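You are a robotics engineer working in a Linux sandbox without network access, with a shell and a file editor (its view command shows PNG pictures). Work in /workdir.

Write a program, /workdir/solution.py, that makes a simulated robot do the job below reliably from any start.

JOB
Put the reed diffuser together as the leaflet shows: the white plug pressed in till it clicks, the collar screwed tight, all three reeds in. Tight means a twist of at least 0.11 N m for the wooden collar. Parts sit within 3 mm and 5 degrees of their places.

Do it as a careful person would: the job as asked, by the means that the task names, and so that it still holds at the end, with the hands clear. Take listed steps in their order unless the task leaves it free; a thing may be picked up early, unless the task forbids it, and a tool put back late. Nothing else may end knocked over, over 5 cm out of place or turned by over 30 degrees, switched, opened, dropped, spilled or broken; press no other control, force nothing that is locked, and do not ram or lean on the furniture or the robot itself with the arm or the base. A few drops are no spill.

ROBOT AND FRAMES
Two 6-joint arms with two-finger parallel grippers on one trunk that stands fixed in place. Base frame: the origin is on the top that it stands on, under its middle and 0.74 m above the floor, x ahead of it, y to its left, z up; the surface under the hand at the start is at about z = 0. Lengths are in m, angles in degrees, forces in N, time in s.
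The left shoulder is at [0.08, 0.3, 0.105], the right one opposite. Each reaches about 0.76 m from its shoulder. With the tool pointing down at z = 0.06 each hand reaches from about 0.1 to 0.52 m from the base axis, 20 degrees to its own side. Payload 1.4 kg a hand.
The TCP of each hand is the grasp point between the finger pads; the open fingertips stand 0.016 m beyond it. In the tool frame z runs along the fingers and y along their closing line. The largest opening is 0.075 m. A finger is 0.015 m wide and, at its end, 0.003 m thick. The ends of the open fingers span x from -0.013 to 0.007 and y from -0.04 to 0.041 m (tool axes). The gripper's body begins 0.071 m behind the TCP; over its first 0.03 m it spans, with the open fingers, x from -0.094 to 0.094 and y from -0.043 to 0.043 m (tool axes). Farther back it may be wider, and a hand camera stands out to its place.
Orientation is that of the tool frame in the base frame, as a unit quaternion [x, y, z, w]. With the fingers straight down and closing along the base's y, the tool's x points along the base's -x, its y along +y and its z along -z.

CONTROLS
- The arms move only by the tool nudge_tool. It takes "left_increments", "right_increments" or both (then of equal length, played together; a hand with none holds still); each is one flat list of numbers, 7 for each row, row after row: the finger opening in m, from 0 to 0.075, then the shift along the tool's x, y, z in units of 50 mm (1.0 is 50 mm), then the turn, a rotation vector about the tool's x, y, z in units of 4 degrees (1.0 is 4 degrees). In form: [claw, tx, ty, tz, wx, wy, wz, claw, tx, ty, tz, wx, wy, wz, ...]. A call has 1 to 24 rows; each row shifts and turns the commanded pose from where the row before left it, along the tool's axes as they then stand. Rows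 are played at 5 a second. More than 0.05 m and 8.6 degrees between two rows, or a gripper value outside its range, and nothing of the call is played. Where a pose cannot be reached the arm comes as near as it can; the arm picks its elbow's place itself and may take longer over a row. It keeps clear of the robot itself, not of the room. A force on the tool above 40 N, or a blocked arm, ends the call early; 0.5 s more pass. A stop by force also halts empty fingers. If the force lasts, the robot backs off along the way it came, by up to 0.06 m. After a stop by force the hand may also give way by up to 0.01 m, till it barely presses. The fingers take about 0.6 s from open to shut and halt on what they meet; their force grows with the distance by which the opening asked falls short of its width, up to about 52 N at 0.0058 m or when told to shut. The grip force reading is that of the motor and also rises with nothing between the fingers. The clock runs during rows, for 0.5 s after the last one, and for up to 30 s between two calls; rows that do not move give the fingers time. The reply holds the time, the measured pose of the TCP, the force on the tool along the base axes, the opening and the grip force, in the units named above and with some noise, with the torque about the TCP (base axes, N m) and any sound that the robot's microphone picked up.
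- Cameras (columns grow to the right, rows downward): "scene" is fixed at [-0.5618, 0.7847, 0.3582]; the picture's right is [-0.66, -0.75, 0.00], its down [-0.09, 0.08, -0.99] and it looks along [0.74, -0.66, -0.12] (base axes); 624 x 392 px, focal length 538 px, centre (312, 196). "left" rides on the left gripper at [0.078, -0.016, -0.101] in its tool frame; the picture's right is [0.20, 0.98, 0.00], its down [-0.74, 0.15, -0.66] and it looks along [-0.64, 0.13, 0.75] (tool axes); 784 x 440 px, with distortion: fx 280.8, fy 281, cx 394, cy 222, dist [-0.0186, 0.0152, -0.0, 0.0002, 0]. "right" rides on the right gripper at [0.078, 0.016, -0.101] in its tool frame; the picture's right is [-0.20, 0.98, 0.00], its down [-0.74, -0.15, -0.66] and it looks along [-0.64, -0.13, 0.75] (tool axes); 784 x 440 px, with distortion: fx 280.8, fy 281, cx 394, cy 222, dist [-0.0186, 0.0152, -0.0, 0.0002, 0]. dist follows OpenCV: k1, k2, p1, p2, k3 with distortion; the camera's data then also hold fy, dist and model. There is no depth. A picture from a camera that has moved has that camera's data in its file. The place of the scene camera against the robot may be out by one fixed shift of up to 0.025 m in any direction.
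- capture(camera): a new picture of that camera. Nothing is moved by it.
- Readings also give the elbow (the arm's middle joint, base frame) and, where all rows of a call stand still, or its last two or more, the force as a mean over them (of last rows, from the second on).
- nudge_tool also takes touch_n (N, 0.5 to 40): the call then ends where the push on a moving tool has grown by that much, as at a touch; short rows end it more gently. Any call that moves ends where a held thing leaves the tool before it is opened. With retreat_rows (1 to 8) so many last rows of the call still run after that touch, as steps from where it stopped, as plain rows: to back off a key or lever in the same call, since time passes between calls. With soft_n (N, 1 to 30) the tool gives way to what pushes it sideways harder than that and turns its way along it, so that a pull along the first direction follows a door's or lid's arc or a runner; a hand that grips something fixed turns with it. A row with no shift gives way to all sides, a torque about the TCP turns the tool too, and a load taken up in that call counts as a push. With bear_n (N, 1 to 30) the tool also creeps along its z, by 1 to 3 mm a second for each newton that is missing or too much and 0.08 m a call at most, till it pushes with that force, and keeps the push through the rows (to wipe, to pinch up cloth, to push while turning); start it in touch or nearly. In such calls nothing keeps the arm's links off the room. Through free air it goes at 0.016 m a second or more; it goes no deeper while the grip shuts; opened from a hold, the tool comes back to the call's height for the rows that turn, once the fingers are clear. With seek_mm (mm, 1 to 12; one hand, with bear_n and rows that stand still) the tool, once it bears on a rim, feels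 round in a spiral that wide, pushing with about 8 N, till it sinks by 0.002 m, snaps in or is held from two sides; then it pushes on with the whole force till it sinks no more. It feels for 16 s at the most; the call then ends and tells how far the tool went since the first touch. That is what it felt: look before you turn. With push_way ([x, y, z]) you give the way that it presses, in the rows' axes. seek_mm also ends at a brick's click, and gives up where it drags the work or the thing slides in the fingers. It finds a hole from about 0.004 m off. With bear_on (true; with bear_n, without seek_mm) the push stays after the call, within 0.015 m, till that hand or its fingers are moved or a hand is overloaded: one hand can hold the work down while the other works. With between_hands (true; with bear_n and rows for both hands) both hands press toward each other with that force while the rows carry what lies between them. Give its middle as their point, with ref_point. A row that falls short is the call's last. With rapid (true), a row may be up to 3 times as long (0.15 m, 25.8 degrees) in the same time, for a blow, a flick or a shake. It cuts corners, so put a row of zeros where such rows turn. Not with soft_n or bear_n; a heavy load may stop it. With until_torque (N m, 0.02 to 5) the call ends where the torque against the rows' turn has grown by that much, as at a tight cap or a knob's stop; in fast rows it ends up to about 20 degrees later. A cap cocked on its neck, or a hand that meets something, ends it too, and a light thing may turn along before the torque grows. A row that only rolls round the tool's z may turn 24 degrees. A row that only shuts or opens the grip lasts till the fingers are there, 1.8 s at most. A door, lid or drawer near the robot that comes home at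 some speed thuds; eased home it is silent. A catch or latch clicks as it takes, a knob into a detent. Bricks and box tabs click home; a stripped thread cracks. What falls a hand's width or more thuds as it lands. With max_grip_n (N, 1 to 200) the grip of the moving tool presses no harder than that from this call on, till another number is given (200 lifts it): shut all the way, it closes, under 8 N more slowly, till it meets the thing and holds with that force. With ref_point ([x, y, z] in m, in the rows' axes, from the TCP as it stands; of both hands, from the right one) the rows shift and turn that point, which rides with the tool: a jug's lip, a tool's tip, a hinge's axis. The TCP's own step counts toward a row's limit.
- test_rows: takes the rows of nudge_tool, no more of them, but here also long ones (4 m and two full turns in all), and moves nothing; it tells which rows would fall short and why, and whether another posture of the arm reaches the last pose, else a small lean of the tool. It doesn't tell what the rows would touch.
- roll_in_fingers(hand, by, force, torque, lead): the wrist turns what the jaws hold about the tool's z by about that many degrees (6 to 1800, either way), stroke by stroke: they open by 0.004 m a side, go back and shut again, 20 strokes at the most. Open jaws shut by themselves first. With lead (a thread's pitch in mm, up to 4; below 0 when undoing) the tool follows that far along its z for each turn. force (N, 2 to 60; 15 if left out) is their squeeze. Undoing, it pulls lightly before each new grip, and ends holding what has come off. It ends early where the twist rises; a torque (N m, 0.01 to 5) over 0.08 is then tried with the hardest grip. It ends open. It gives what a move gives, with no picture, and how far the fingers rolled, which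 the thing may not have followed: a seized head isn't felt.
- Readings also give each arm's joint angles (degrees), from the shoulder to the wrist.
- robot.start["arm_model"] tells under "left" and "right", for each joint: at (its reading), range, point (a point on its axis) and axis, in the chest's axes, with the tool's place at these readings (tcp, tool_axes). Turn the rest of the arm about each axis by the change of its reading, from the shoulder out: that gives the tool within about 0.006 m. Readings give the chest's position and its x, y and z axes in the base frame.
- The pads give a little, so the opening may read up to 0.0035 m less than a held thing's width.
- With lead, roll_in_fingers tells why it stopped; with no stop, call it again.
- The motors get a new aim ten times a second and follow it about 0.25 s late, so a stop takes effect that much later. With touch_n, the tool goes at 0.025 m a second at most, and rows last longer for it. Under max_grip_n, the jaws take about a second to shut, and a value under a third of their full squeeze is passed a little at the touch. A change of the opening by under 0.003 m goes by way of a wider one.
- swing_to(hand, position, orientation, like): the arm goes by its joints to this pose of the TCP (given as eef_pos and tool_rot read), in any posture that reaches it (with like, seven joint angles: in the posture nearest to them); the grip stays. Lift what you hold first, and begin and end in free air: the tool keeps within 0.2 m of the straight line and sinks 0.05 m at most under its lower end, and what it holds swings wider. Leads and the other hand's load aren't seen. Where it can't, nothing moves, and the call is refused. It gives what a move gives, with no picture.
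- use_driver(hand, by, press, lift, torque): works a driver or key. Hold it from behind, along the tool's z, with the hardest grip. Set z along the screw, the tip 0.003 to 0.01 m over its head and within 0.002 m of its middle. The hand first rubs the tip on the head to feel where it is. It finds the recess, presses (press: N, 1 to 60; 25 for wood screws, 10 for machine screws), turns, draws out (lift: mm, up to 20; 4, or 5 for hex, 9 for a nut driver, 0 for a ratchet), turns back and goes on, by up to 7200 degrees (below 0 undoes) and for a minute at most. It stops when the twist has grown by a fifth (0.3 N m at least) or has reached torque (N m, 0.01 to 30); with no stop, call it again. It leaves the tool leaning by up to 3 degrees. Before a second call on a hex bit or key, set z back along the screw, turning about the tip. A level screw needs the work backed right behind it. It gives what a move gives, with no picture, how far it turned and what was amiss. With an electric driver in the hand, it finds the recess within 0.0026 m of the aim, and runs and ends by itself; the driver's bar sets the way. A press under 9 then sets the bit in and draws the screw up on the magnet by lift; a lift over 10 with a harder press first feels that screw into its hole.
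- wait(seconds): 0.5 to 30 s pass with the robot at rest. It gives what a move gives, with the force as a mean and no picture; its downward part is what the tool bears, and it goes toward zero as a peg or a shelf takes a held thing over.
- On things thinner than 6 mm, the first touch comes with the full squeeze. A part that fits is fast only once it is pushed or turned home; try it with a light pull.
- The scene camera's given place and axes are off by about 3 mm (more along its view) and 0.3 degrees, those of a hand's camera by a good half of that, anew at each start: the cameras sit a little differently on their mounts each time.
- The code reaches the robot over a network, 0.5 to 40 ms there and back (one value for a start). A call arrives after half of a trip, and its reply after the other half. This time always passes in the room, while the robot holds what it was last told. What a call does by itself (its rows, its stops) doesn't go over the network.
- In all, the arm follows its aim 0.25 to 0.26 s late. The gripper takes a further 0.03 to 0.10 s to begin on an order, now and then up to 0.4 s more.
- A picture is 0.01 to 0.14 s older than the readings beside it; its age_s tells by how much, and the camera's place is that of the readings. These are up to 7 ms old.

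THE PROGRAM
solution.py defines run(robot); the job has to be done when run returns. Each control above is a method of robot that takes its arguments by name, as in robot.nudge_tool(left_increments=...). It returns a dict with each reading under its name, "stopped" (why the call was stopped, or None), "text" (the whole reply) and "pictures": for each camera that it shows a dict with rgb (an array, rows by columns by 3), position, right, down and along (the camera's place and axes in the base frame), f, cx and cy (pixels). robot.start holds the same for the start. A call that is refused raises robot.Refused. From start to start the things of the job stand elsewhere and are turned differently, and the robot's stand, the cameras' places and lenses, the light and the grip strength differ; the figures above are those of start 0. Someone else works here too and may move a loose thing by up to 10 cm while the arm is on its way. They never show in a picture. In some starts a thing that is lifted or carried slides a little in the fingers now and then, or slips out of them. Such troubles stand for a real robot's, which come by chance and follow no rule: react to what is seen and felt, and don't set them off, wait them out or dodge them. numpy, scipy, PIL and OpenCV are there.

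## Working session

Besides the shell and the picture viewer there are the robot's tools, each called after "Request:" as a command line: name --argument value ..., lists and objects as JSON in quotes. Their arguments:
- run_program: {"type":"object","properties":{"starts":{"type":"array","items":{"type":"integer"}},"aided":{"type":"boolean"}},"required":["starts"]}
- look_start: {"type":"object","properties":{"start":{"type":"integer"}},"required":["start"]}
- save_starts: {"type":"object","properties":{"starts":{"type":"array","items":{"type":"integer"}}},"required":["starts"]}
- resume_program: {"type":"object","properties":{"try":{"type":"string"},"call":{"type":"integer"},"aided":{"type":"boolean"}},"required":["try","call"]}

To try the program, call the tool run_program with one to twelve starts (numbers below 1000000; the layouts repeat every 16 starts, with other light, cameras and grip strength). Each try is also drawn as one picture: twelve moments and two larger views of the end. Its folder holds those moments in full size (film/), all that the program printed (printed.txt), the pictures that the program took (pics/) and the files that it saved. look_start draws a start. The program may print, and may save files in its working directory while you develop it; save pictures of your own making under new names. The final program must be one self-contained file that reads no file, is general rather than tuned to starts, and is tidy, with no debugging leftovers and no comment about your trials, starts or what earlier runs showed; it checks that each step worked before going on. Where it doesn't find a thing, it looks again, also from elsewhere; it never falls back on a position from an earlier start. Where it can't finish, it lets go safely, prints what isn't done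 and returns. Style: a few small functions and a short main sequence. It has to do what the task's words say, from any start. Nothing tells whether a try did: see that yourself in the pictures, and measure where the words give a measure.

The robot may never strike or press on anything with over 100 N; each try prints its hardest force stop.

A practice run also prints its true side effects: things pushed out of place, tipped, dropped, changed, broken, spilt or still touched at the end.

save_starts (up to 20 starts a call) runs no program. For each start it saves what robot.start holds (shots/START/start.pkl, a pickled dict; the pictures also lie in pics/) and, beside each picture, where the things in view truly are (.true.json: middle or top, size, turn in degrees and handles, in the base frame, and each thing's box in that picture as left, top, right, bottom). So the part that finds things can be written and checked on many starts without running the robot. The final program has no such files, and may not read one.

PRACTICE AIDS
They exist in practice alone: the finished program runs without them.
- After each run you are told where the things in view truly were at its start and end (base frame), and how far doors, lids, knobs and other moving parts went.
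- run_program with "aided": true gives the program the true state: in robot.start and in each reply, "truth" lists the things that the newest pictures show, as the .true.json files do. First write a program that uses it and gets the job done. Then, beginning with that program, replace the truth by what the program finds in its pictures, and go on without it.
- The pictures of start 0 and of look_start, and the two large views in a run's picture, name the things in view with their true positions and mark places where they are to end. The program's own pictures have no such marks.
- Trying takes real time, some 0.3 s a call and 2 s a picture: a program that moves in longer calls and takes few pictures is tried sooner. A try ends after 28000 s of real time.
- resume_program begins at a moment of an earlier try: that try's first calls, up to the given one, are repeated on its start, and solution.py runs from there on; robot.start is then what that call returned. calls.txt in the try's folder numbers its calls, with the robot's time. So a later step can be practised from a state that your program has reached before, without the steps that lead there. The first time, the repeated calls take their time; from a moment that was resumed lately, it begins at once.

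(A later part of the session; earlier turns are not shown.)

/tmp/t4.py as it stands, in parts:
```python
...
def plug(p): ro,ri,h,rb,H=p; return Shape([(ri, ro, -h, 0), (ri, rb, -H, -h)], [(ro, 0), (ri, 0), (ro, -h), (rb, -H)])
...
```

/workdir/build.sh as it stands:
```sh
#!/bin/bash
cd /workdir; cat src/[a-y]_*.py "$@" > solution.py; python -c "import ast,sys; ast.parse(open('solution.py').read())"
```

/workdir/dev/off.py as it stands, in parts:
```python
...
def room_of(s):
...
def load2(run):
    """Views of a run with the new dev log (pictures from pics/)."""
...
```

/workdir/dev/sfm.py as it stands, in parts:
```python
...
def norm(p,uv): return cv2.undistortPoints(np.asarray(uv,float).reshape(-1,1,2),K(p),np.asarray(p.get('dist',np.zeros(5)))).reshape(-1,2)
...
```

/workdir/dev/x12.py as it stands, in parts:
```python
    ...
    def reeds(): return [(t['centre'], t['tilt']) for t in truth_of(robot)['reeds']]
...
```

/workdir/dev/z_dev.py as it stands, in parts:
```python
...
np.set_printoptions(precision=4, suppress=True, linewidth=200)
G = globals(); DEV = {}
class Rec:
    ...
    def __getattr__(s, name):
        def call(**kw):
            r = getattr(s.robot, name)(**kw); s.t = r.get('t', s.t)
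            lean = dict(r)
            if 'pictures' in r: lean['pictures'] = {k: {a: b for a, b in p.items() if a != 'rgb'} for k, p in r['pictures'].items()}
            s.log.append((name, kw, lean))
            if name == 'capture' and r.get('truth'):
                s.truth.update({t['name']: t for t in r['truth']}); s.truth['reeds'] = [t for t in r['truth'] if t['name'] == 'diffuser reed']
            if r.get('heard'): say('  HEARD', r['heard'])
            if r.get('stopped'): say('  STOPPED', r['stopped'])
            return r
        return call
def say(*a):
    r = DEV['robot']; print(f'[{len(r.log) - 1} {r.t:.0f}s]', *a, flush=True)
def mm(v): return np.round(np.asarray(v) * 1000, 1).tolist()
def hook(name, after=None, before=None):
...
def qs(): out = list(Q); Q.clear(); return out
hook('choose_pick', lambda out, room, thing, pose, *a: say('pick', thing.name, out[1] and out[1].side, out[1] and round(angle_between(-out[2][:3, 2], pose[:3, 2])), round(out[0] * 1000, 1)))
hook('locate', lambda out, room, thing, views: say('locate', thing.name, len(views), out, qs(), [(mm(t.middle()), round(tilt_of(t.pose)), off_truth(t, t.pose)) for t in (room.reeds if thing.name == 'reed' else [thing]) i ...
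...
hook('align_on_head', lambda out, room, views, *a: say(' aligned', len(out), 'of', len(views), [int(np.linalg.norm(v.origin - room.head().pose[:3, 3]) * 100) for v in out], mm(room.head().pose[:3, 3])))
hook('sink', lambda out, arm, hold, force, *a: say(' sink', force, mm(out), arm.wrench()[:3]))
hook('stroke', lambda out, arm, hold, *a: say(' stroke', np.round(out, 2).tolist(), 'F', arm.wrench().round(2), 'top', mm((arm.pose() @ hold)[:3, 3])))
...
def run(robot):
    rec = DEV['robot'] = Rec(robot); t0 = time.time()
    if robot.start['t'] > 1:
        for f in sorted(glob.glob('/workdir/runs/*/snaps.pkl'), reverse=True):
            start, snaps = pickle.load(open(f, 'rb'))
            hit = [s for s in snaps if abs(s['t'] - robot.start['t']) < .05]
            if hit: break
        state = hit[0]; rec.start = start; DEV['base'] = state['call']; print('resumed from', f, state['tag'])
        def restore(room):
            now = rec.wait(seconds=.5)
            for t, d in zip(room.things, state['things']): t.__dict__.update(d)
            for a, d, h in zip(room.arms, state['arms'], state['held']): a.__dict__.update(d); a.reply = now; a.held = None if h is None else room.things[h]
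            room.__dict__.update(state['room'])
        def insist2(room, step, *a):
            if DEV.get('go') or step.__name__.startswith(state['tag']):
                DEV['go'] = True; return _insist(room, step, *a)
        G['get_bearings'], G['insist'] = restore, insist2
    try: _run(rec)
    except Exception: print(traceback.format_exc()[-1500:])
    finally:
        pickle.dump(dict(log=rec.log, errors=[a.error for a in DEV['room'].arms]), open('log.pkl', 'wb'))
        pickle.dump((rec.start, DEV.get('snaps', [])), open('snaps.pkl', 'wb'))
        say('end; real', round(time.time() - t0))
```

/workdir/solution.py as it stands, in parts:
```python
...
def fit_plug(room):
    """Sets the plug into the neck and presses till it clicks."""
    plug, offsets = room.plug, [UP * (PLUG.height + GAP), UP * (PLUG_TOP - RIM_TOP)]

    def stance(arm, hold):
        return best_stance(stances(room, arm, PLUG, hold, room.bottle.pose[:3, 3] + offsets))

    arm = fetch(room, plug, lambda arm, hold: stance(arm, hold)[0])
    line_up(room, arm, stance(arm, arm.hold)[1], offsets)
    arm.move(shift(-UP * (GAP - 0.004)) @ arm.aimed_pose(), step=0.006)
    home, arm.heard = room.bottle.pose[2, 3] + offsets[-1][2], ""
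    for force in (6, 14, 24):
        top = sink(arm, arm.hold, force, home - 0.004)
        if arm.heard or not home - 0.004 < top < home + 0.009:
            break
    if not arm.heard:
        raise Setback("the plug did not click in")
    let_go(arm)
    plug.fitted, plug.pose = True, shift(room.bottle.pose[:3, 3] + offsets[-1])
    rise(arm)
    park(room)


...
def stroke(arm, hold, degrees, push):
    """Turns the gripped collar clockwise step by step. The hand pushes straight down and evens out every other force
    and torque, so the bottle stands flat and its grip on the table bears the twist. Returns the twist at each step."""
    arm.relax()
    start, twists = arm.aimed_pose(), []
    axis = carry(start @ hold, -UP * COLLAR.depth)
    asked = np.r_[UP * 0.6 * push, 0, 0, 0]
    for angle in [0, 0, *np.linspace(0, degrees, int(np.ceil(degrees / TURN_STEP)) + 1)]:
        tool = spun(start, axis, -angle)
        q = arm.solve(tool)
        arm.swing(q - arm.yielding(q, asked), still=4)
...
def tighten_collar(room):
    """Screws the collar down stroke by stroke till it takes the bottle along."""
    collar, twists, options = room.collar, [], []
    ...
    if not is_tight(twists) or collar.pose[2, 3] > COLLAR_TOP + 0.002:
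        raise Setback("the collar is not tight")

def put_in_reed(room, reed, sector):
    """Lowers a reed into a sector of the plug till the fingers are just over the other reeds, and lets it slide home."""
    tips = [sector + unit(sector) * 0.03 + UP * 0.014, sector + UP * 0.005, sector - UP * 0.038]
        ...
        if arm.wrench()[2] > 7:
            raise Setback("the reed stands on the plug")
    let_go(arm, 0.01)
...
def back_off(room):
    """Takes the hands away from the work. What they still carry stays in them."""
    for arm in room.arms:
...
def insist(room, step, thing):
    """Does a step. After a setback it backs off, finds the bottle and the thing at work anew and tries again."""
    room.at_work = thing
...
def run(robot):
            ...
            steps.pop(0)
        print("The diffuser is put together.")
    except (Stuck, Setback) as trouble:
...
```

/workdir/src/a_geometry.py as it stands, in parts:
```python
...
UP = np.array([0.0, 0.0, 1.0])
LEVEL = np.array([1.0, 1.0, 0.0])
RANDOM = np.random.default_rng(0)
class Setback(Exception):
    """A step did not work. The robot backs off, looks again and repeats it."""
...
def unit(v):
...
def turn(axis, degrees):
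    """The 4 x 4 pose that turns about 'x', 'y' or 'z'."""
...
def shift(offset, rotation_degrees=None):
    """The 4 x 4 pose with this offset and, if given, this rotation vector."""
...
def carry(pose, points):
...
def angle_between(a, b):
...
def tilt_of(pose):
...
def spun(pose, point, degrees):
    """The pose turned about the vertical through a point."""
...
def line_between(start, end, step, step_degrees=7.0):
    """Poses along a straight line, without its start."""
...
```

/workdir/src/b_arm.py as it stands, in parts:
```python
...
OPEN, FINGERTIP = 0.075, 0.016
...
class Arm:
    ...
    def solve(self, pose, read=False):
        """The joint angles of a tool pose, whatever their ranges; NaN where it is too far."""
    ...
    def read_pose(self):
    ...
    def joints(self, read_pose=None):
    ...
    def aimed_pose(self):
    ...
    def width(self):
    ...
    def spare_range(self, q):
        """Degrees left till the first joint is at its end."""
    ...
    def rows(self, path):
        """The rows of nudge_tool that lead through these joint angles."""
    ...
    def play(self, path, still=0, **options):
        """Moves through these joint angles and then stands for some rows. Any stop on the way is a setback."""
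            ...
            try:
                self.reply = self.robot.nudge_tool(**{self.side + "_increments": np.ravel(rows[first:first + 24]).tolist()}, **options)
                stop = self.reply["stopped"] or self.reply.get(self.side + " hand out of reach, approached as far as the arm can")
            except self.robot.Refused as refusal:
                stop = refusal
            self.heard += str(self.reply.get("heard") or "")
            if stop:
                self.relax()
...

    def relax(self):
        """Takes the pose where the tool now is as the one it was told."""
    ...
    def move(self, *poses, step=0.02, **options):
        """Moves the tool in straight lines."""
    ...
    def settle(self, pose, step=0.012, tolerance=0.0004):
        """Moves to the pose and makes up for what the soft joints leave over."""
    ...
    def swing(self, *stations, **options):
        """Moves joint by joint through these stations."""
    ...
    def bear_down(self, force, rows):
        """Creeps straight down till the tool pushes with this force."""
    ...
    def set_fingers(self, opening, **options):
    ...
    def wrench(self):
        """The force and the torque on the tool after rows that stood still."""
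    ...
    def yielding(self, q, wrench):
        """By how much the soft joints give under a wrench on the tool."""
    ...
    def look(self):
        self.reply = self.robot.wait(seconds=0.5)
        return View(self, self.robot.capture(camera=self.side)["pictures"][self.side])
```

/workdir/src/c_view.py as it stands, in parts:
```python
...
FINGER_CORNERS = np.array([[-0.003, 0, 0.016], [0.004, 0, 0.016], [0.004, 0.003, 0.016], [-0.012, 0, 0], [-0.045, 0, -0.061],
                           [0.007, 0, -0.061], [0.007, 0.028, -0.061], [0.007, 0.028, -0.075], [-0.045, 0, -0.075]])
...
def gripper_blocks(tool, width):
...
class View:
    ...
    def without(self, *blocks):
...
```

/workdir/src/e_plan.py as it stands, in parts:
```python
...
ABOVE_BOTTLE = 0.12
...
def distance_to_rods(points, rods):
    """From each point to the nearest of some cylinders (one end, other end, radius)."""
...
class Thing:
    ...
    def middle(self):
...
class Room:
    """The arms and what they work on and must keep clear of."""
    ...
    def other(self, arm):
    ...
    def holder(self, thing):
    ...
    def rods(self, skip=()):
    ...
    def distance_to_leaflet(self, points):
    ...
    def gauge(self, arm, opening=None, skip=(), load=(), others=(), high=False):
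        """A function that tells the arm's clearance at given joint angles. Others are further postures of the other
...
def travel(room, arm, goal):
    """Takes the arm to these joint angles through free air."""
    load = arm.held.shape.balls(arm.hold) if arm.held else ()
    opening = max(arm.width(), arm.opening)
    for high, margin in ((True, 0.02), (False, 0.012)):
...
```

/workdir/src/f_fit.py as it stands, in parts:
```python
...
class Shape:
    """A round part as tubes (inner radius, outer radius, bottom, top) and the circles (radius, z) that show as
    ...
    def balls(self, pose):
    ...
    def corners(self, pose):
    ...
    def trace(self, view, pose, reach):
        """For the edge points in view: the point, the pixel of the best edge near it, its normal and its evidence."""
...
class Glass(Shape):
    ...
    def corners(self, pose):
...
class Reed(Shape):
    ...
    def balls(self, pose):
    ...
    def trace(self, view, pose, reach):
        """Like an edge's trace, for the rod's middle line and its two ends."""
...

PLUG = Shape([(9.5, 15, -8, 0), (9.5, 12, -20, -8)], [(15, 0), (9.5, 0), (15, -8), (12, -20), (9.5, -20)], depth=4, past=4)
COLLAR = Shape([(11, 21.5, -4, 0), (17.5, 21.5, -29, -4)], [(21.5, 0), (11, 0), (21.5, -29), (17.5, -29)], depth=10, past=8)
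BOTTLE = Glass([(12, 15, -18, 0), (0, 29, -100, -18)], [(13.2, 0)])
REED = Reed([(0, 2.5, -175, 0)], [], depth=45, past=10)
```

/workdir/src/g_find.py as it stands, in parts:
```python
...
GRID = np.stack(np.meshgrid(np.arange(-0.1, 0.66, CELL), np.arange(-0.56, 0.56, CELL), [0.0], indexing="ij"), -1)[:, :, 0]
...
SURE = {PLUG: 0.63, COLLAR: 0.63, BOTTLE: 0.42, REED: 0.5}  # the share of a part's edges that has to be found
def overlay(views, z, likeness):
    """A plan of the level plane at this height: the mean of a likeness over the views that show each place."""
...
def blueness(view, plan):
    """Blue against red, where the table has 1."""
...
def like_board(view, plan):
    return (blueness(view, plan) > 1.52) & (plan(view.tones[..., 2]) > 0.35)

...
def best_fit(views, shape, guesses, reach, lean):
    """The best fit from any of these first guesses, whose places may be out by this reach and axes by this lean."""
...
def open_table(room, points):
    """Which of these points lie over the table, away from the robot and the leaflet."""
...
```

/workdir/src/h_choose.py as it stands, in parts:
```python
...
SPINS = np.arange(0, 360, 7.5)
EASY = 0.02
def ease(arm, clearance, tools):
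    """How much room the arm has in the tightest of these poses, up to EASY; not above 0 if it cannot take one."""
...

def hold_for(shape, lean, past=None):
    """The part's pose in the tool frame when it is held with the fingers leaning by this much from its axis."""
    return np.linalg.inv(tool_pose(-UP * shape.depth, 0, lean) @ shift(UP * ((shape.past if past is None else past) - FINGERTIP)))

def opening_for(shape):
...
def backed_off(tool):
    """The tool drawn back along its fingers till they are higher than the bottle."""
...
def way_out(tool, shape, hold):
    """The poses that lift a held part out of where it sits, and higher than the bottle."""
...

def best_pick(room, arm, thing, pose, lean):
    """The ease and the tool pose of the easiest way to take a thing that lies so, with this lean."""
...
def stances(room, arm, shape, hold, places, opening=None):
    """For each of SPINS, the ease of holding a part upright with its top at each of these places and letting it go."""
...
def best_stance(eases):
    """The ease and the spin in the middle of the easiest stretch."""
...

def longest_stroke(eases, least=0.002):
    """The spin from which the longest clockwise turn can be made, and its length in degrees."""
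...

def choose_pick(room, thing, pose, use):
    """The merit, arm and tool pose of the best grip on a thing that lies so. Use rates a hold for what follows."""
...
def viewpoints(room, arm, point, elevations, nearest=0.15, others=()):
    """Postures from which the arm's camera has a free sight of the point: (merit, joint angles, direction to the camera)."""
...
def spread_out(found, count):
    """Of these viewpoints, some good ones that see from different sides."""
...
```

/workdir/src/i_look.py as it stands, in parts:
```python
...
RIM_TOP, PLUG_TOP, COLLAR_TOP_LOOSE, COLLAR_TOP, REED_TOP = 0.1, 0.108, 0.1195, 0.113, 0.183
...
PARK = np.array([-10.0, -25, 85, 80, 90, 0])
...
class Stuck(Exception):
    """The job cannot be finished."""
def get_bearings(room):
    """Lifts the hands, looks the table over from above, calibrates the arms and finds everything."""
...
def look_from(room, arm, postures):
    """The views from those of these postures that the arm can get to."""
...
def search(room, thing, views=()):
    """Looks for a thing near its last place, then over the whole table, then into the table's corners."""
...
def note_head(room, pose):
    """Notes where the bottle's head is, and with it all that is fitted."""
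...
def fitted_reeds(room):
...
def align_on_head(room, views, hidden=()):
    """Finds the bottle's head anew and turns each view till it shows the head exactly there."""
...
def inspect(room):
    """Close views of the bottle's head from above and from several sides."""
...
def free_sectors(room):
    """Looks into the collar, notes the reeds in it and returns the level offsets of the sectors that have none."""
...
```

```bash
cd /workdir && python - <<'E'
def sub(p,*pairs):
    s=open(p).read()
    for a,b in zip(pairs[::2],pairs[1::2]):
        assert s.count(a)==1,(p,a,s.count(a)); s=s.replace(a,b)
    open(p,'w').write(s)
open('dev/sub.py','w').write('''def sub(p,*pairs):
    p='/workdir/src/'+p if '/' not in p else p
    s=open(p).read()
    for a,b in zip(pairs[::2],pairs[1::2]):
        assert s.count(a)==1,(p,a,s.count(a)); s=s.replace(a,b)
    open(p,'w').write(s)
def redef(p,name,text):
    """Replaces the top-level def of that name."""
    import re
    p='/workdir/src/'+p if '/' not in p else p
    s=open(p).read(); m=re.search(r'^def '+name+r'\\(.*?(?=^\\S|\\Z)',s,re.S|re.M); assert m,name
    s=s[:m.start()]+(text.strip('\\n')+'\\n\\n\\n' if text else '')+s[m.end():]
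    open(p,'w').write(s.rstrip('\\n')+'\\n')
''')
exec(open('dev/sub.py').read())
sub('f_fit.py',"PLUG = Shape([(9.5, 15, -8, 0), (9.5, 12, -20, -8)], [(15, 0), (9.5, 0), (15, -8), (12, -20), (9.5, -20)], depth=4, past=4)",
 "PLUG = Shape([(9.5, 14.7, -8, 0), (9.5, 11.9, -20, -8)], [(14.7, 0), (9.5, 0), (14.7, -8), (11.9, -20), (9.5, -20)], depth=4, past=3)",
 "COLLAR = Shape([(11, 21.5, -4, 0), (17.5, 21.5, -29, -4)], [(21.5, 0), (11, 0), (21.5, -29), (17.5, -29)], depth=10, past=8)",
 "COLLAR = Shape([(10.8, 21.3, -4, 0), (17.5, 21.3, -28.5, -4)], [(21.3, 0), (10.8, 0), (21.3, -28.5), (17.5, -28.5)], depth=10, past=8)")
sub('g_find.py',"return (blueness(view, plan) > 1.52) & (plan(view.tones[..., 2]) > 0.35)","return (blueness(view, plan) > 1.3) & (plan(view.tones[..., 2]) > 0.35)")
sub('b_arm.py','''                self.reply = self.robot.nudge_tool(**{self.side + "_increments": np.ravel(rows[first:first + 24]).tolist()}, **options)
''','''                self.note(self.robot.nudge_tool(**{self.side + "_increments": np.ravel(rows[first:first + 24]).tolist()}, **options))
''','''            self.heard += str(self.reply.get("heard") or "")
''','','''    def relax(self):''','''    def note(self, reply):
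        self.reply = reply
        self.heard += str(reply.get("heard") or "")

    def rest(self):
        self.note(self.robot.wait(seconds=0.5))

    def relax(self):''','''        self.reply = self.robot.wait(seconds=0.5)
        return View''','''        self.rest()
        return View''')
sub('h_choose.py','''def hold_for(shape, lean, past=None):''','''def hold_for(shape, lean):''','''shift(UP * ((shape.past if past is None else past) - FINGERTIP)))''','''shift(UP * (shape.past - FINGERTIP)))''')
redef('h_choose.py','best_pick','''
def clear_of_floor(tool, floor):
    """The tool drawn back, if need be, till its fingertips are just over this height."""
    lowest = carry(tool, FINGER_CORNERS[:2])[:, 2].min()
    return tool @ shift(UP * max(floor + 0.001 - lowest, 0) / tool[2, 2])


def best_pick(room, arm, thing, pose, lean):
    """The ease and the tool pose of the easiest way to take a thing that lies so, with this lean."""
    shape, best = thing.shape, (0.0, None)
    empty = room.gauge(arm, opening_for(shape), skip=[thing, room.bottle] if shape.middle(pose)[2] > 0.1 else [thing])
    hold, floor = hold_for(shape, lean), shape.corners(pose)[:, 2].min()
    loaded = room.gauge(arm, 2 * shape.radius, skip=[thing], load=shape.balls(hold))
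    for spin in SPINS:
        tool = pose @ turn("z", spin) @ np.linalg.inv(hold)
        if tool[2, 2] < -0.3 and abs(tool[2, 1]) < 0.35:
            tool = clear_of_floor(tool, floor)
            room_left = ease(arm, empty, [backed_off(tool), tool, tool @ shift(-UP * 0.03)])
            if room_left > 0:
                first, last = way_out(tool, shape, hold)
                room_left = min(room_left, ease(arm, loaded, [first, *line_between(first, last, 0.03)]))
            merit = room_left and room_left - 0.004 * abs(tool[2, 1]) + 2e-5 * arm.spare_range(arm.solve(tool))
            best = max(best, (merit, tool), key=lambda pick: pick[0])
    return best
''')
redef('h_choose.py','longest_stroke','''
def longest_stroke(eases):
    """The spin from which the longest clockwise turn can be made, and its length in degrees."""
    lengths = [len(list(itertools.takewhile(lambda k: eases[k] > 0.002, range(first, first - 21, -1)))) for first in range(len(SPINS))]
    return SPINS[np.argmax(lengths)], max(max(lengths) - 1, 0) * SPINS[1]


def choose_stroke(room):
    """The arm that can turn the bottle's head farthest, its first pose against the head and the length of that turn."""
    head, options = room.head(), []
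    for arm, lean in itertools.product(room.arms, range(0, 61, 10)):
        hold = hold_for(head.shape, lean)
        spin, length = longest_stroke(stances(room, arm, head.shape, hold, [head.pose[:3, 3]], opening_for(head.shape)))
        options.append((length and length + 100 - abs(lean - 10) * 1.5, arm, turn("z", spin) @ np.linalg.inv(hold), length))
    merit, *best = max(options, key=lambda option: option[0])
    if not merit:
        raise Stuck(f"there is no room to work on the {head.name}")
    return best


def bare_spots(room):
    """Places on the table that are away from the boards and from all things, the nearest to the table's middle first."""
    bare = cv2.dilate(room.boards.astype(np.uint8), np.ones((25, 25)))[::20, ::20] == 0
    places = GRID[::20, ::20][bare]
    places = places[open_table(room, places) & (distance_to_rods(places, room.rods()) > 0.05) & (room.distance_to_leaflet(places) > 0.08)]
    return places[np.argsort(np.linalg.norm(places - [0.28, 0, 0], axis=1))]


def choose_laying(room, arm, shape, hold, tilts):
    """A tool pose that lays a held part on a bare spot with its axis at the first of these tilts that will do, or None."""
    clearance = room.gauge(arm, 2 * shape.radius + 0.016, load=shape.balls(hold) if shape is REED else ())
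    for tilt, spot in itertools.product(tilts, bare_spots(room)[:25:2]):
        lying = turn("y", tilt) @ shift(UP * shape.depth)
        lying = shift(-UP * shape.corners(lying)[:, 2].min()) @ lying
        tools = [shift(spot + UP * 0.002) @ turn("z", spin) @ lying @ np.linalg.inv(hold) for spin in SPINS[::2]]
        eases = [tool[2, 2] < -0.3 and ease(arm, clearance, [way_out(tool, shape, hold)[1], tool, shift(UP * 0.05) @ tool]) for tool in tools]
        if max(eases) > 0.003:
            return tools[np.argmax(eases)]
    return None
''')
sub('e_plan.py','''    load = arm.held.shape.balls(arm.hold) if arm.held else ()
    opening''','''    if np.linalg.norm(arm.aim[:3, 3] - arm.read_pose()[:3, 3]) > 0.005:
        arm.relax()
    load = arm.held.shape.balls(arm.hold) if arm.held else ()
    opening''')
E
cat > src/j_hand.py <<'E'


# ---------------------------------------------------------------- taking, lining up and letting go

CARRY_GRIP, FULL_GRIP = 45, 200


def is_between_fingers(arm, shape):
    return -0.0036 < arm.width() - 2 * shape.radius < 0.002 and arm.width() > 0.001


def check_held(arm):
    if not is_between_fingers(arm, arm.held.shape):
        raise Setback(f"the {arm.held.name} has slipped out")


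def sight(arm, thing):
    """Sets the thing's place right by a picture of the hand's own camera."""
    pose, quality = best_fit([arm.look()], thing.shape, [thing.pose], (0.008, 0.008, 0.0), 0.5)
    if quality < SURE[thing.shape] - 0.1:
        raise Setback(f"the {thing.name} is not seen where it was")
    thing.pose = pose


def reach_for(room, arm, thing, tool):
    """Brings the open fingers round a thing, looking at it on the way."""
    grip = np.linalg.inv(thing.pose) @ tool
    arm.opening = opening_for(thing.shape)
    travel(room, arm, arm.solve(backed_off(tool)))
    for back in (0.04, 0.0):
        sight(arm, thing)
        arm.settle(thing.pose @ grip @ shift(-UP * back), tolerance=0.0005 + back)


def grip(arm, thing, force):
    """Shuts the fingers on a thing. Returns its pose in the tool frame, as the pads centre and square it."""
    sight(arm, thing)
    if thing.shape is REED and tilt_of(thing.pose) > 80:
        sink(arm, 3, arm.pose()[2, 3] - 0.004, rows=3)
    arm.set_fingers(0.0, max_grip_n=force)
    if not is_between_fingers(arm, thing.shape):
        raise Setback(f"the fingers missed the {thing.name}")
    hold = np.linalg.inv(arm.pose()) @ thing.pose
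    lean = np.degrees(np.arctan2(hold[0, 2], hold[2, 2]))
    return shift(carry(hold, -UP * thing.shape.depth) * [1, 0, 1]) @ turn("y", lean) @ shift(UP * thing.shape.depth)


def pick_up(room, arm, thing, tool):
    reach_for(room, arm, thing, tool)
    arm.hold, arm.held = grip(arm, thing, CARRY_GRIP), thing
    arm.move(*way_out(arm.aimed_pose(), thing.shape, arm.hold), step=0.015)
    check_held(arm)


def fetch(room, thing, use):
    """Takes a thing with a grip that suits its use. If there is none, it is first laid down better. Returns the arm."""
    if arm := room.holder(thing):
        if use(arm, arm.hold) > 0:
            return arm
        set_down(room, arm)
        raise Setback(f"the {thing.name} had to be laid down for a new grip")
    arm, tool = choose_pick(room, thing, use)
    if arm:
        pick_up(room, arm, thing, tool)
        return arm
    arm, tool = choose_pick(room, thing, lambda arm, hold: EASY * (choose_laying(room, arm, thing.shape, hold) is not None))
    if arm is None:
        raise Stuck(f"there is no grip for the {thing.name}")
    pick_up(room, arm, thing, tool)
    set_down(room, arm)
    raise Setback(f"the {thing.name} had to be laid down for a new grip")


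def set_down(room, arm):
    """Lays what the hand holds onto a bare spot of the table."""
    shape = arm.held.shape
    tool = choose_laying(room, arm, shape, arm.hold)
    if tool is None:
        raise Stuck(f"there is no room to lay the {arm.held.name} down")
    above, high = way_out(tool, shape, arm.hold)
    travel(room, arm, arm.solve(high))
    arm.move(above, shift(UP * 0.012) @ tool, step=0.012)
    sink(arm, 3, tool[2, 3] - 0.015)
    let_go(arm)
    rise(arm)


def let_go(arm, gap=0.016):
    if arm.held:
        arm.held.pose = arm.pose() @ arm.hold
    arm.held = None
    arm.relax()
    arm.set_fingers(min(arm.width() + gap, OPEN))


def rise(arm):
    """Draws the hand back from the work, as far as it can."""
    tool = arm.aimed_pose()
    stops = way_out(tool, arm.held.shape, arm.hold) if arm.held else [backed_off(tool)]
    path = [arm.solve(pose) for start, end in zip([tool, *stops], stops) for pose in line_between(start, end, 0.015)]
    arm.play(list(itertools.takewhile(lambda q: arm.spare_range(q) > 1, path)))


def sink(arm, force, lowest, rows=8):
    """Lowers the tool till it bears with this force or the TCP is at its lowest."""
    heights = [arm.pose()[2, 3]]
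    while len(heights) < 12 and heights[-1] > lowest and (len(heights) < 3 or heights[-2] - heights[-1] > 0.0005):
        arm.bear_down(force, rows)
        arm.relax()
        heights.append(arm.pose()[2, 3])


def measure_hold(room, arm, lookouts):
    """Measures the held part against the bottle's head, with the own camera and that of the other hand."""
    shape, hand = arm.held.shape, gripper_blocks(arm.pose(), arm.width())
    views = [view.without(*hand) for view in look_from(room, room.other(arm), lookouts)] + [arm.look()]
    check_held(arm)
    expected = arm.pose() @ arm.hold
    views = [view.without(*fitted_reeds(room)) for view in align_on_head(room, views, [shape.corners(expected)])]
    pivot = shift(-UP * shape.depth)
    for leans, reach in (([0], 0.003), ([-24, -16, -8, -4, 0, 4, 8, 16, 24], 0.008)):
        guesses = [expected @ pivot @ turn("y", lean) @ np.linalg.inv(pivot) for lean in leans]
        pose, quality = best_fit(views, shape, guesses, (reach,) * 3, (0.5, 2))
        if quality > SURE[shape] + (0.03 if len(leans) == 1 else -0.1):
            arm.hold = np.linalg.inv(arm.pose()) @ pose
            return
    raise Setback(f"the {arm.held.name} is not seen in the fingers")


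def line_up(room, arm, spin, offsets):
    """Brings the held part upright to the last but one of these offsets from the bottle's head, by way of the first."""
    shape = arm.held.shape

    def tool_at(offset):
        return shift(room.head().pose[:3, 3] + offset) @ turn("z", spin) @ np.linalg.inv(arm.hold)

    travel(room, arm, arm.solve(tool_at(offsets[0])))
    later = [arm.solve(tool) for tool in (*map(tool_at, offsets), backed_off(tool_at(offsets[-1])))]
    point = room.head().pose[:3, 3] + UP * (0.03 if shape is REED else 0.015)
    lookouts = spread_out(viewpoints(room, room.other(arm), point, (20, 48), others=later), 2)
    miss_allowed, tilt_allowed = (0.0006, 1.0) if shape is REED else (0.001, 3.0)
    for attempt in range(6):
        measure_hold(room, arm, lookouts)
        now, wanted = arm.pose() @ arm.hold, tool_at(offsets[-2]) @ arm.hold
        miss = carry(wanted, -UP * shape.height) - carry(now, -UP * shape.height)
        if max(np.linalg.norm(miss * [1, 1, 0.2]) / miss_allowed, tilt_of(now) / tilt_allowed) < 1 + 0.15 * attempt:
            arm.settle(shift(miss) @ arm.pose())
            return
        arm.settle(tool_at(offsets[-2] if np.linalg.norm(miss) < 0.008 or tilt_of(now) < 3 else offsets[0]), step=0.008)
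    raise Setback(f"the {arm.held.name} does not come to rest over the bottle")
E
cat > src/k_steps.py <<'E'


# ---------------------------------------------------------------- the steps of the leaflet

GAP = 0.024
TIGHT, TURN_STEP, SCREW_PUSH = 0.13, 15.0, 25.0


def set_on(room, thing, top):
    """Sets a part onto the bottle's head, where its top is to come to rest at about this height."""
    offsets = np.outer([thing.shape.height + GAP, top - room.head().pose[2, 3]], UP)

    def stance(arm, hold):
        return best_stance(stances(room, arm, thing.shape, hold, room.head().pose[:3, 3] + offsets))

    arm = fetch(room, thing, lambda arm, hold: stance(arm, hold)[0])
    line_up(room, arm, stance(arm, arm.hold)[1], offsets)
    seat = arm.pose()[2, 3] - (offsets[0] - offsets[1])[2]
    arm.move(shift(-UP * (GAP - 0.004)) @ arm.aimed_pose(), step=0.006)
    sink(arm, 6, seat - 0.006)
    check_held(arm)
    if abs(arm.pose()[2, 3] - seat) > 0.006:
        raise Setback(f"the {thing.name} did not come to rest in its place")
    let_go(arm)
    thing.fitted, thing.pose = True, shift(thing.pose[:3, 3])
    rise(arm)
    park(room)


def set_plug_in(room):
    if not room.plug.fitted:
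        set_on(room, room.plug, PLUG_TOP)


def has_clicked(room):
    return any(sound in arm.heard for arm in room.arms for sound in ("snap", "click"))


def press_plug_home(room):
    """Presses on the plug's rim with both fingertips till it clicks."""
    if has_clicked(room):
        return
    arm, first, length = choose_stroke(room)
    reach_for(room, arm, room.plug, shift(room.plug.pose[:3, 3] + UP * 0.014) @ turn("z", -length / 2) @ first)
    arm.set_fingers(0.021)
    lowest = arm.pose()[2, 3] - 0.018
    for force in (6, 14, 24, 32):
        if not has_clicked(room):
            sink(arm, force, lowest)
    rise(arm)
    park(room)
    if not has_clicked(room):
        raise Setback("the plug did not click in")
    room.plug.pose[2, 3] = PLUG_TOP


def set_collar_on(room):
    if not room.collar.fitted:
        set_on(room, room.collar, COLLAR_TOP_LOOSE)


def stroke(arm, hold, degrees):
    """Turns the gripped collar clockwise step by step. The hand pushes straight down and evens out every other force
    and torque, so the bottle stands flat and its grip on the table bears the twist. Returns the twist at each step."""
    arm.relax()
    start, twists = arm.aimed_pose(), []
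    axis = carry(start @ hold, -UP * COLLAR.depth)
    asked = np.r_[UP * 0.6 * SCREW_PUSH, 0, 0, 0]
    for angle in [0, 0, *np.linspace(0, degrees, int(np.ceil(degrees / TURN_STEP)) + 1)]:
        tool = spun(start, axis, -angle)
        q = arm.solve(tool)
        arm.swing(q - arm.yielding(q, asked), still=4)
        miss = np.r_[UP, np.cross(axis - tool[:3, 3], UP)] * SCREW_PUSH - arm.wrench()
        asked[:5] += 0.6 * miss[:5]
        twists += [-miss[5]] if angle else []
        if is_tight(twists):
            break
    arm.swing(arm.joints())
    return twists


def is_tight(twists):
    return len(twists) >= 3 and min(twists[-3:]) > TIGHT


def screw_collar_tight(room):
    """Screws the collar down stroke by stroke till it takes the bottle along."""
    collar, twists = room.collar, []
    arm, first, length = choose_stroke(room)
    reach_for(room, arm, collar, shift(collar.pose[:3, 3]) @ first)
    while len(twists) * TURN_STEP < 1600:
        hold = grip(arm, collar, FULL_GRIP)
        twists += stroke(arm, hold, length)
        note_head(room, arm.pose() @ hold)
        let_go(arm, 0.022)
        if is_tight(twists):
            break
        arm.move(*(collar.pose @ turn("z", -back) @ first for back in np.arange(length - SPINS[1], -1, -SPINS[1])))
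    rise(arm)
    park(room)
    inspect(room)
    if not is_tight(twists) or collar.pose[2, 3] > COLLAR_TOP + 0.003:
        raise Setback("the collar is not tight")


def put_in_reed(room, reed, sector):
    """Lowers a reed into a sector of the plug till the fingers are just over the other reeds, and lets it slide home."""
    tips = [sector + unit(sector) * 0.03 + UP * 0.014, sector + UP * 0.005, sector - UP * 0.038]
    offsets = np.array(tips) + UP * REED.height

    def stance(arm, hold):
        return best_stance(stances(room, arm, REED, hold, room.collar.pose[:3, 3] + offsets))

    arm = fetch(room, reed, lambda arm, hold: stance(arm, hold)[0])
    line_up(room, arm, stance(arm, arm.hold)[1], offsets)
    start = arm.aimed_pose()
    for depth in (0.018, 0.043):
        arm.move(shift(-UP * depth) @ start, step=0.004, still=3)
        if arm.wrench()[2] > 7:
            raise Setback("the reed stands on the plug")
    let_go(arm, 0.01)
    reed.fitted, reed.pose = True, shift((room.collar.pose[:3, 3] + sector) * LEVEL + UP * REED_TOP)
    rise(arm)
    park(room)


def put_reeds_in(room):
    while len(free := free_sectors(room)):
        loose = [reed for reed in room.reeds if not reed.fitted]
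        room.at_work = min(loose, key=lambda reed: (not room.holder(reed), np.linalg.norm(reed.middle() - room.bottle.middle())))
        put_in_reed(room, room.at_work, free[0])
E
cat > src/m_main.py <<'E'


# ---------------------------------------------------------------- the job

ATTEMPTS = 10


def park(room):
    for arm in sorted(room.arms, key=lambda arm: -arm.pose()[2, 3]):
        if abs(arm.joints() - PARK).max() > 3:
            travel(room, arm, PARK)


def back_off(room):
    """Takes the hands away from the work. What they still carry stays in them."""
    for arm in room.arms:
        arm.rest()
        arm.relax()
        if arm.opening == 0 and not (arm.held and is_between_fingers(arm, arm.held.shape)):
            let_go(arm)
        if arm.pose()[2, 3] < ABOVE_BOTTLE + 0.02 or arm.held:
            rise(arm)
    park(room)


def insist(room, step, thing):
    """Does a step. After a setback it backs off, finds the bottle and the thing at work anew and tries again."""
    room.at_work = thing
    for attempt in range(ATTEMPTS):
        try:
            if attempt:
                back_off(room)
                search(room, room.bottle)
                if not room.at_work.fitted and not room.holder(room.at_work):
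                    search(room, room.at_work)
            return step(room)
        except Setback as setback:
            print(f"Setback: {setback}.")
    raise Stuck("there were too many setbacks")


def give_up(room):
    """Lays down what the hands still hold and takes them away."""
    try:
        back_off(room)
        for arm in room.arms:
            if arm.held:
                set_down(room, arm)
        park(room)
    except (Stuck, Setback) as trouble:
        print(f"The hands cannot be cleared, as {trouble}.")


def run(robot):
    room = Room(robot)
    steps = [(set_plug_in, room.plug), (press_plug_home, room.plug), (set_collar_on, room.collar),
             (screw_collar_tight, room.collar), (put_reeds_in, room.reeds[0])]
    try:
        get_bearings(room)
        while steps:
            insist(room, *steps[0])
            steps.pop(0)
        print("The diffuser is put together.")
    except (Stuck, Setback) as trouble:
        give_up(room)
        print(f"Not done, as {trouble}: {', '.join(step.__name__.replace('_', ' ') for step, _ in steps)}.")
E
python - <<'E'
exec(open('/workdir/dev/sub.py').read())
redef('h_choose.py','choose_pick','''
def choose_pick(room, thing, use):
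    """The arm and the tool pose of the best grip on a thing, or None twice. Use rates a hold for what follows.
    A lying reed may be taken at either end; that end then counts as its top."""
    best, poses, tilt = (0.0, None, None, thing.pose), [thing.pose], tilt_of(thing.pose)
    if thing.shape is REED and tilt > 60:
        poses.append(thing.pose @ shift(-UP * REED.height) @ turn("x", 180))
    for arm, lean in itertools.product(room.arms, range(0, 181, 10)):
        room_to_watch = min(np.linalg.norm((room.other(arm).foot[:3, 3] - room.bottle.middle()) * LEVEL) / 0.28, 1)
        liking = room_to_watch / (1 + abs(lean - 15) / 100)
        for pose in poses if tilt - 55 <= lean <= tilt + 72 and liking * EASY / 2 > best[0] else ():
            room_left, tool = best_pick(room, arm, thing, pose, lean)
            if room_left > 0 and (later := use(arm, hold_for(thing.shape, lean))) > 0:
                best = max(best, (liking / (1 / room_left + 1 / later), arm, tool, pose), key=lambda pick: pick[0])
    _, arm, tool, thing.pose = best
    return arm, tool
''')
sub('h_choose.py','''def choose_laying(room, arm, shape, hold, tilts):
    """A tool pose that lays a held part on a bare spot with its axis at the first of these tilts that will do, or None."""
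''','''def choose_laying(room, arm, shape, hold):
    """A tool pose that lays a held part on a bare spot, upright if that can be done and else on its side; or None."""
''','''    for tilt, spot in itertools.product(tilts, bare_spots(room)[:25:2]):''','''    for tilt, spot in itertools.product((90, 70) if shape is REED else (0, 90), bare_spots(room)[:25:3]):''')
sub('/workdir/dev/z_dev.py',"""hook('choose_pick', lambda out, room, thing, pose, *a: say('pick', thing.name, out[1] and out[1].side, out[1] and round(angle_between(-out[2][:3, 2], pose[:3, 2])), round(out[0] * 1000, 1)))""",
"""hook('choose_pick', lambda out, room, thing, *a: say('pick', thing.name, out[0] and out[0].side, out[0] and round(angle_between(-out[1][:3, 2], thing.pose[:3, 2]))))
hook('choose_stroke', lambda out, room: say('stroke by', out[0].side, round(180 - tilt_of(out[1])), out[2]))
hook('set_down', None, lambda room, arm: say('SET DOWN'))
ATTEMPTS = 4""",
"""hook('sink', lambda out, arm, hold, force, *a: say(' sink', force, mm(out), arm.wrench()[:3]))""",
"""hook('sink', lambda out, arm, force, lowest, **k: say(' sink', force, 'over lowest', mm(arm.pose()[2, 3] - lowest), 'top', arm.held and mm((arm.pose() @ arm.hold)[2, 3]), arm.wrench()[:3]))""",
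"""            r = getattr(s.robot, name)(**kw); s.t""","""            t0 = time.time(); r = getattr(s.robot, name)(**kw); REAL[name] = REAL.get(name, 0) + time.time() - t0; s.t""",
"G = globals(); DEV = {}","G = globals(); DEV = {}; REAL = {}",
"say('end; real', round(time.time() - t0))","say('end; real', round(time.time() - t0), 'cpu', round(time.process_time()), {k: round(v) for k, v in REAL.items()})",
"state['tag']):\n                DEV","state['tag'].replace('put_in_reed', 'put_reeds')):\n                DEV",
"print(f'[{len(r.log) - 1} {r.t:.0f}s]', *a, flush=True)","print(f'[{len(r.log) - 1} {r.t:.0f}s]', *a, flush=True, file=LOG)",
"def say(*a):","LOG = open('trace.txt', 'w')\ndef say(*a):",
"print(traceback.format_exc()[-1500:])","say(traceback.format_exc()); print(traceback.format_exc()[-400:])")
E
cat > /tmp/t3.py <<'E'
exec(open('/workdir/dev/off.py').read())
for s in range(int(sys.argv[1]),16,int(sys.argv[2])):
    room, views, T = room_of(s)
    room.leaflet, poses, _ = pickle.load(open(f'/workdir/dev/room_{s}.pkl','rb'))
    B = room.boards = overlay(views, .009, like_board) > .4
    for t, P in zip(room.things, poses): t.pose = P
    b = room.bottle.pose[:3,3]; line=f'{s:2d} B{B.sum()*4e-6/.0225:.1f} {len(bare_spots(room))} {b[:2].round(2)}'
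    def show(th, use):
        t0=time.time(); arm, tool = choose_pick(room, th, use)
        if arm is None: return f' NONE({time.time()-t0:.0f}s)'
        H = np.linalg.inv(tool) @ th.pose
        return f' {arm.side[0]}{angle_between(-H[:3,2], UP):.0f}({time.time()-t0:.0f}s)'
    lay = lambda th: (lambda arm, hold: EASY * (choose_laying(room, arm, th.shape, hold) is not None))
    for th, offs in ((room.plug, np.array([UP*.044, UP*.008])), (room.collar, np.array([UP*.061, UP*.0195]))):
        use = lambda a,h: best_stance(stances(room,a,th.shape,h,b+offs))[0]; line += ' | '+th.name[0]+show(th,use); P=th.pose; m=th.middle()*LEVEL
        th.pose = shift(m+UP*th.shape.radius)@turn('z',RANDOM.uniform(0,360))@turn('y',90)@shift(UP*th.shape.height/2); line += ' side'+(x:=show(th,use))+(show(th,lay(th)) if 'NONE' in x else '')
        th.pose = shift(m)@turn('y',180); line += ' over'+show(th,lay(th)); th.pose=P
    offs = np.array([[.036,0,.014],[.006,0,.005],[.006,0,-.038]])+UP*(.175+.013); r=room.reeds[0]; use=lambda a,h: best_stance(stances(room,a,REED,h,b+offs))[0]
    line += ' | R'+show(r,use)
    r.pose = shift(bare_spots(room)[RANDOM.integers(20)]+UP*.0025)@turn('z',RANDOM.uniform(0,360))@turn('y',90)@shift(UP*.087); line += ' lying'+(x:=show(r,use))+(show(r,lay(r)) if 'NONE' in x else '')
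    print(line, flush=True)
E
export OMP_NUM_THREADS=1; (timeout 570 python /tmp/t3.py 0 2 > /tmp/o0.txt 2>&1 &  timeout 570 python /tmp/t3.py 1 2 > /tmp/o1.txt 2>&1; wait); cat /tmp/o0.txt /tmp/o1.txt | sort -n
```

```text
 0 B5.3 183 [ 0.25 -0.04] | p l30(1s) side l80(0s) over NONE(1s) | c l20(0s) side NONE(0s) r100(1s) over r140(2s) | R r60(2s) lying l60(2s)
 1 B4.0 171 [0.27 0.02] | p l20(1s) side l60(0s) over NONE(2s) | c l30(0s) side l50(1s) over l140(2s) | R l40(1s) lying r90(2s)
 2 B4.5 186 [ 0.2  -0.02] | p l20(1s) side NONE(0s) l110(0s) over NONE(3s) | c l20(1s) side l80(1s) over NONE(2s) | R r40(1s) lying l70(1s)
 3 B6.3 184 [0.42 0.12] | p l20(1s) side NONE(0s) l100(0s) over NONE(2s) | c l20(0s) side NONE(0s) l100(0s) over l140(1s) | R l40(1s) lying l80(2s)
 4 B6.8 159 [0.32 0.06] | p l20(1s) side l80(0s) over NONE(1s) | c r40(1s) side NONE(0s) NONE(0s) over NONE(1s) | R l30(1s) lying NONE(1s) r130(1s)
 5 B3.8 196 [ 0.36 -0.01] | p l30(1s) side NONE(0s) l120(0s) over NONE(2s) | c l20(1s) side l50(0s) over l140(2s) | R r40(1s) lying l100(2s)
 6 B4.6 191 [0.39 0.09] | p l40(1s) side NONE(1s) l110(1s) over NONE(1s) | c l30(0s) side l80(1s) over l140(2s) | R l40(1s) lying NONE(1s) r110(1s)
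 7 B4.6 160 [ 0.31 -0.09] | p l40(1s) side NONE(0s) l120(0s) over NONE(1s) | c r20(2s) side r80(1s) over l140(2s) | R l50(1s) lying l100(2s)
 8 B6.1 153 [ 0.09 -0.06] | p l30(2s) side NONE(0s) NONE(0s) over NONE(3s) | c r20(2s) side NONE(1s) r110(1s) over r140(3s) | R l70(1s) lying l90(1s)
 9 B3.9 186 [0.2  0.04] | p l20(1s) side NONE(1s) l110(1s) over NONE(2s) | c l20(0s) side l80(1s) over NONE(1s) | R l40(1s) lying l60(1s)
10 B5.1 171 [ 0.26 -0.05] | p l20(1s) side NONE(0s) r100(0s) over NONE(2s) | c l20(1s) side NONE(0s) r100(1s) over NONE(3s) | R r40(1s) lying NONE(0s) l120(0s)
11 B5.5 152 [0.29 0.04] | p l20(1s) side l80(0s) over NONE(1s) | c r20(1s) side r80(1s) over r140(2s) | R l70(2s) lying r100(1s)
12 B5.0 170 [0.13 0.15] | p l20(1s) side NONE(1s) l60(1s) over NONE(3s) | c l20(1s) side NONE(1s) l90(1s) over l140(2s) | R l50(1s) lying r100(2s)
13 B2.6 185 [ 0.19 -0.19] | p r20(2s) side l70(1s) over NONE(3s) | c l30(2s) side NONE(0s) l120(0s) over l140(2s) | R r50(1s) lying l100(1s)
14 B4.7 173 [0.13 0.05] | p l20(2s) side r80(1s) over NONE(2s) | c l20(1s) side NONE(1s) l100(0s) over l140(1s) | R r50(1s) lying r80(0s)
15 B5.8 163 [ 0.24 -0.32] | p r20(2s) side NONE(0s) r70(1s) over NONE(3s) | c r30(2s) side l80(1s) over r140(2s) | R r50(1s) lying NONE(1s) l70(1s)
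```

```bash
cd /workdir && ./build.sh dev/z_dev.py
```

```text
(no output)
```

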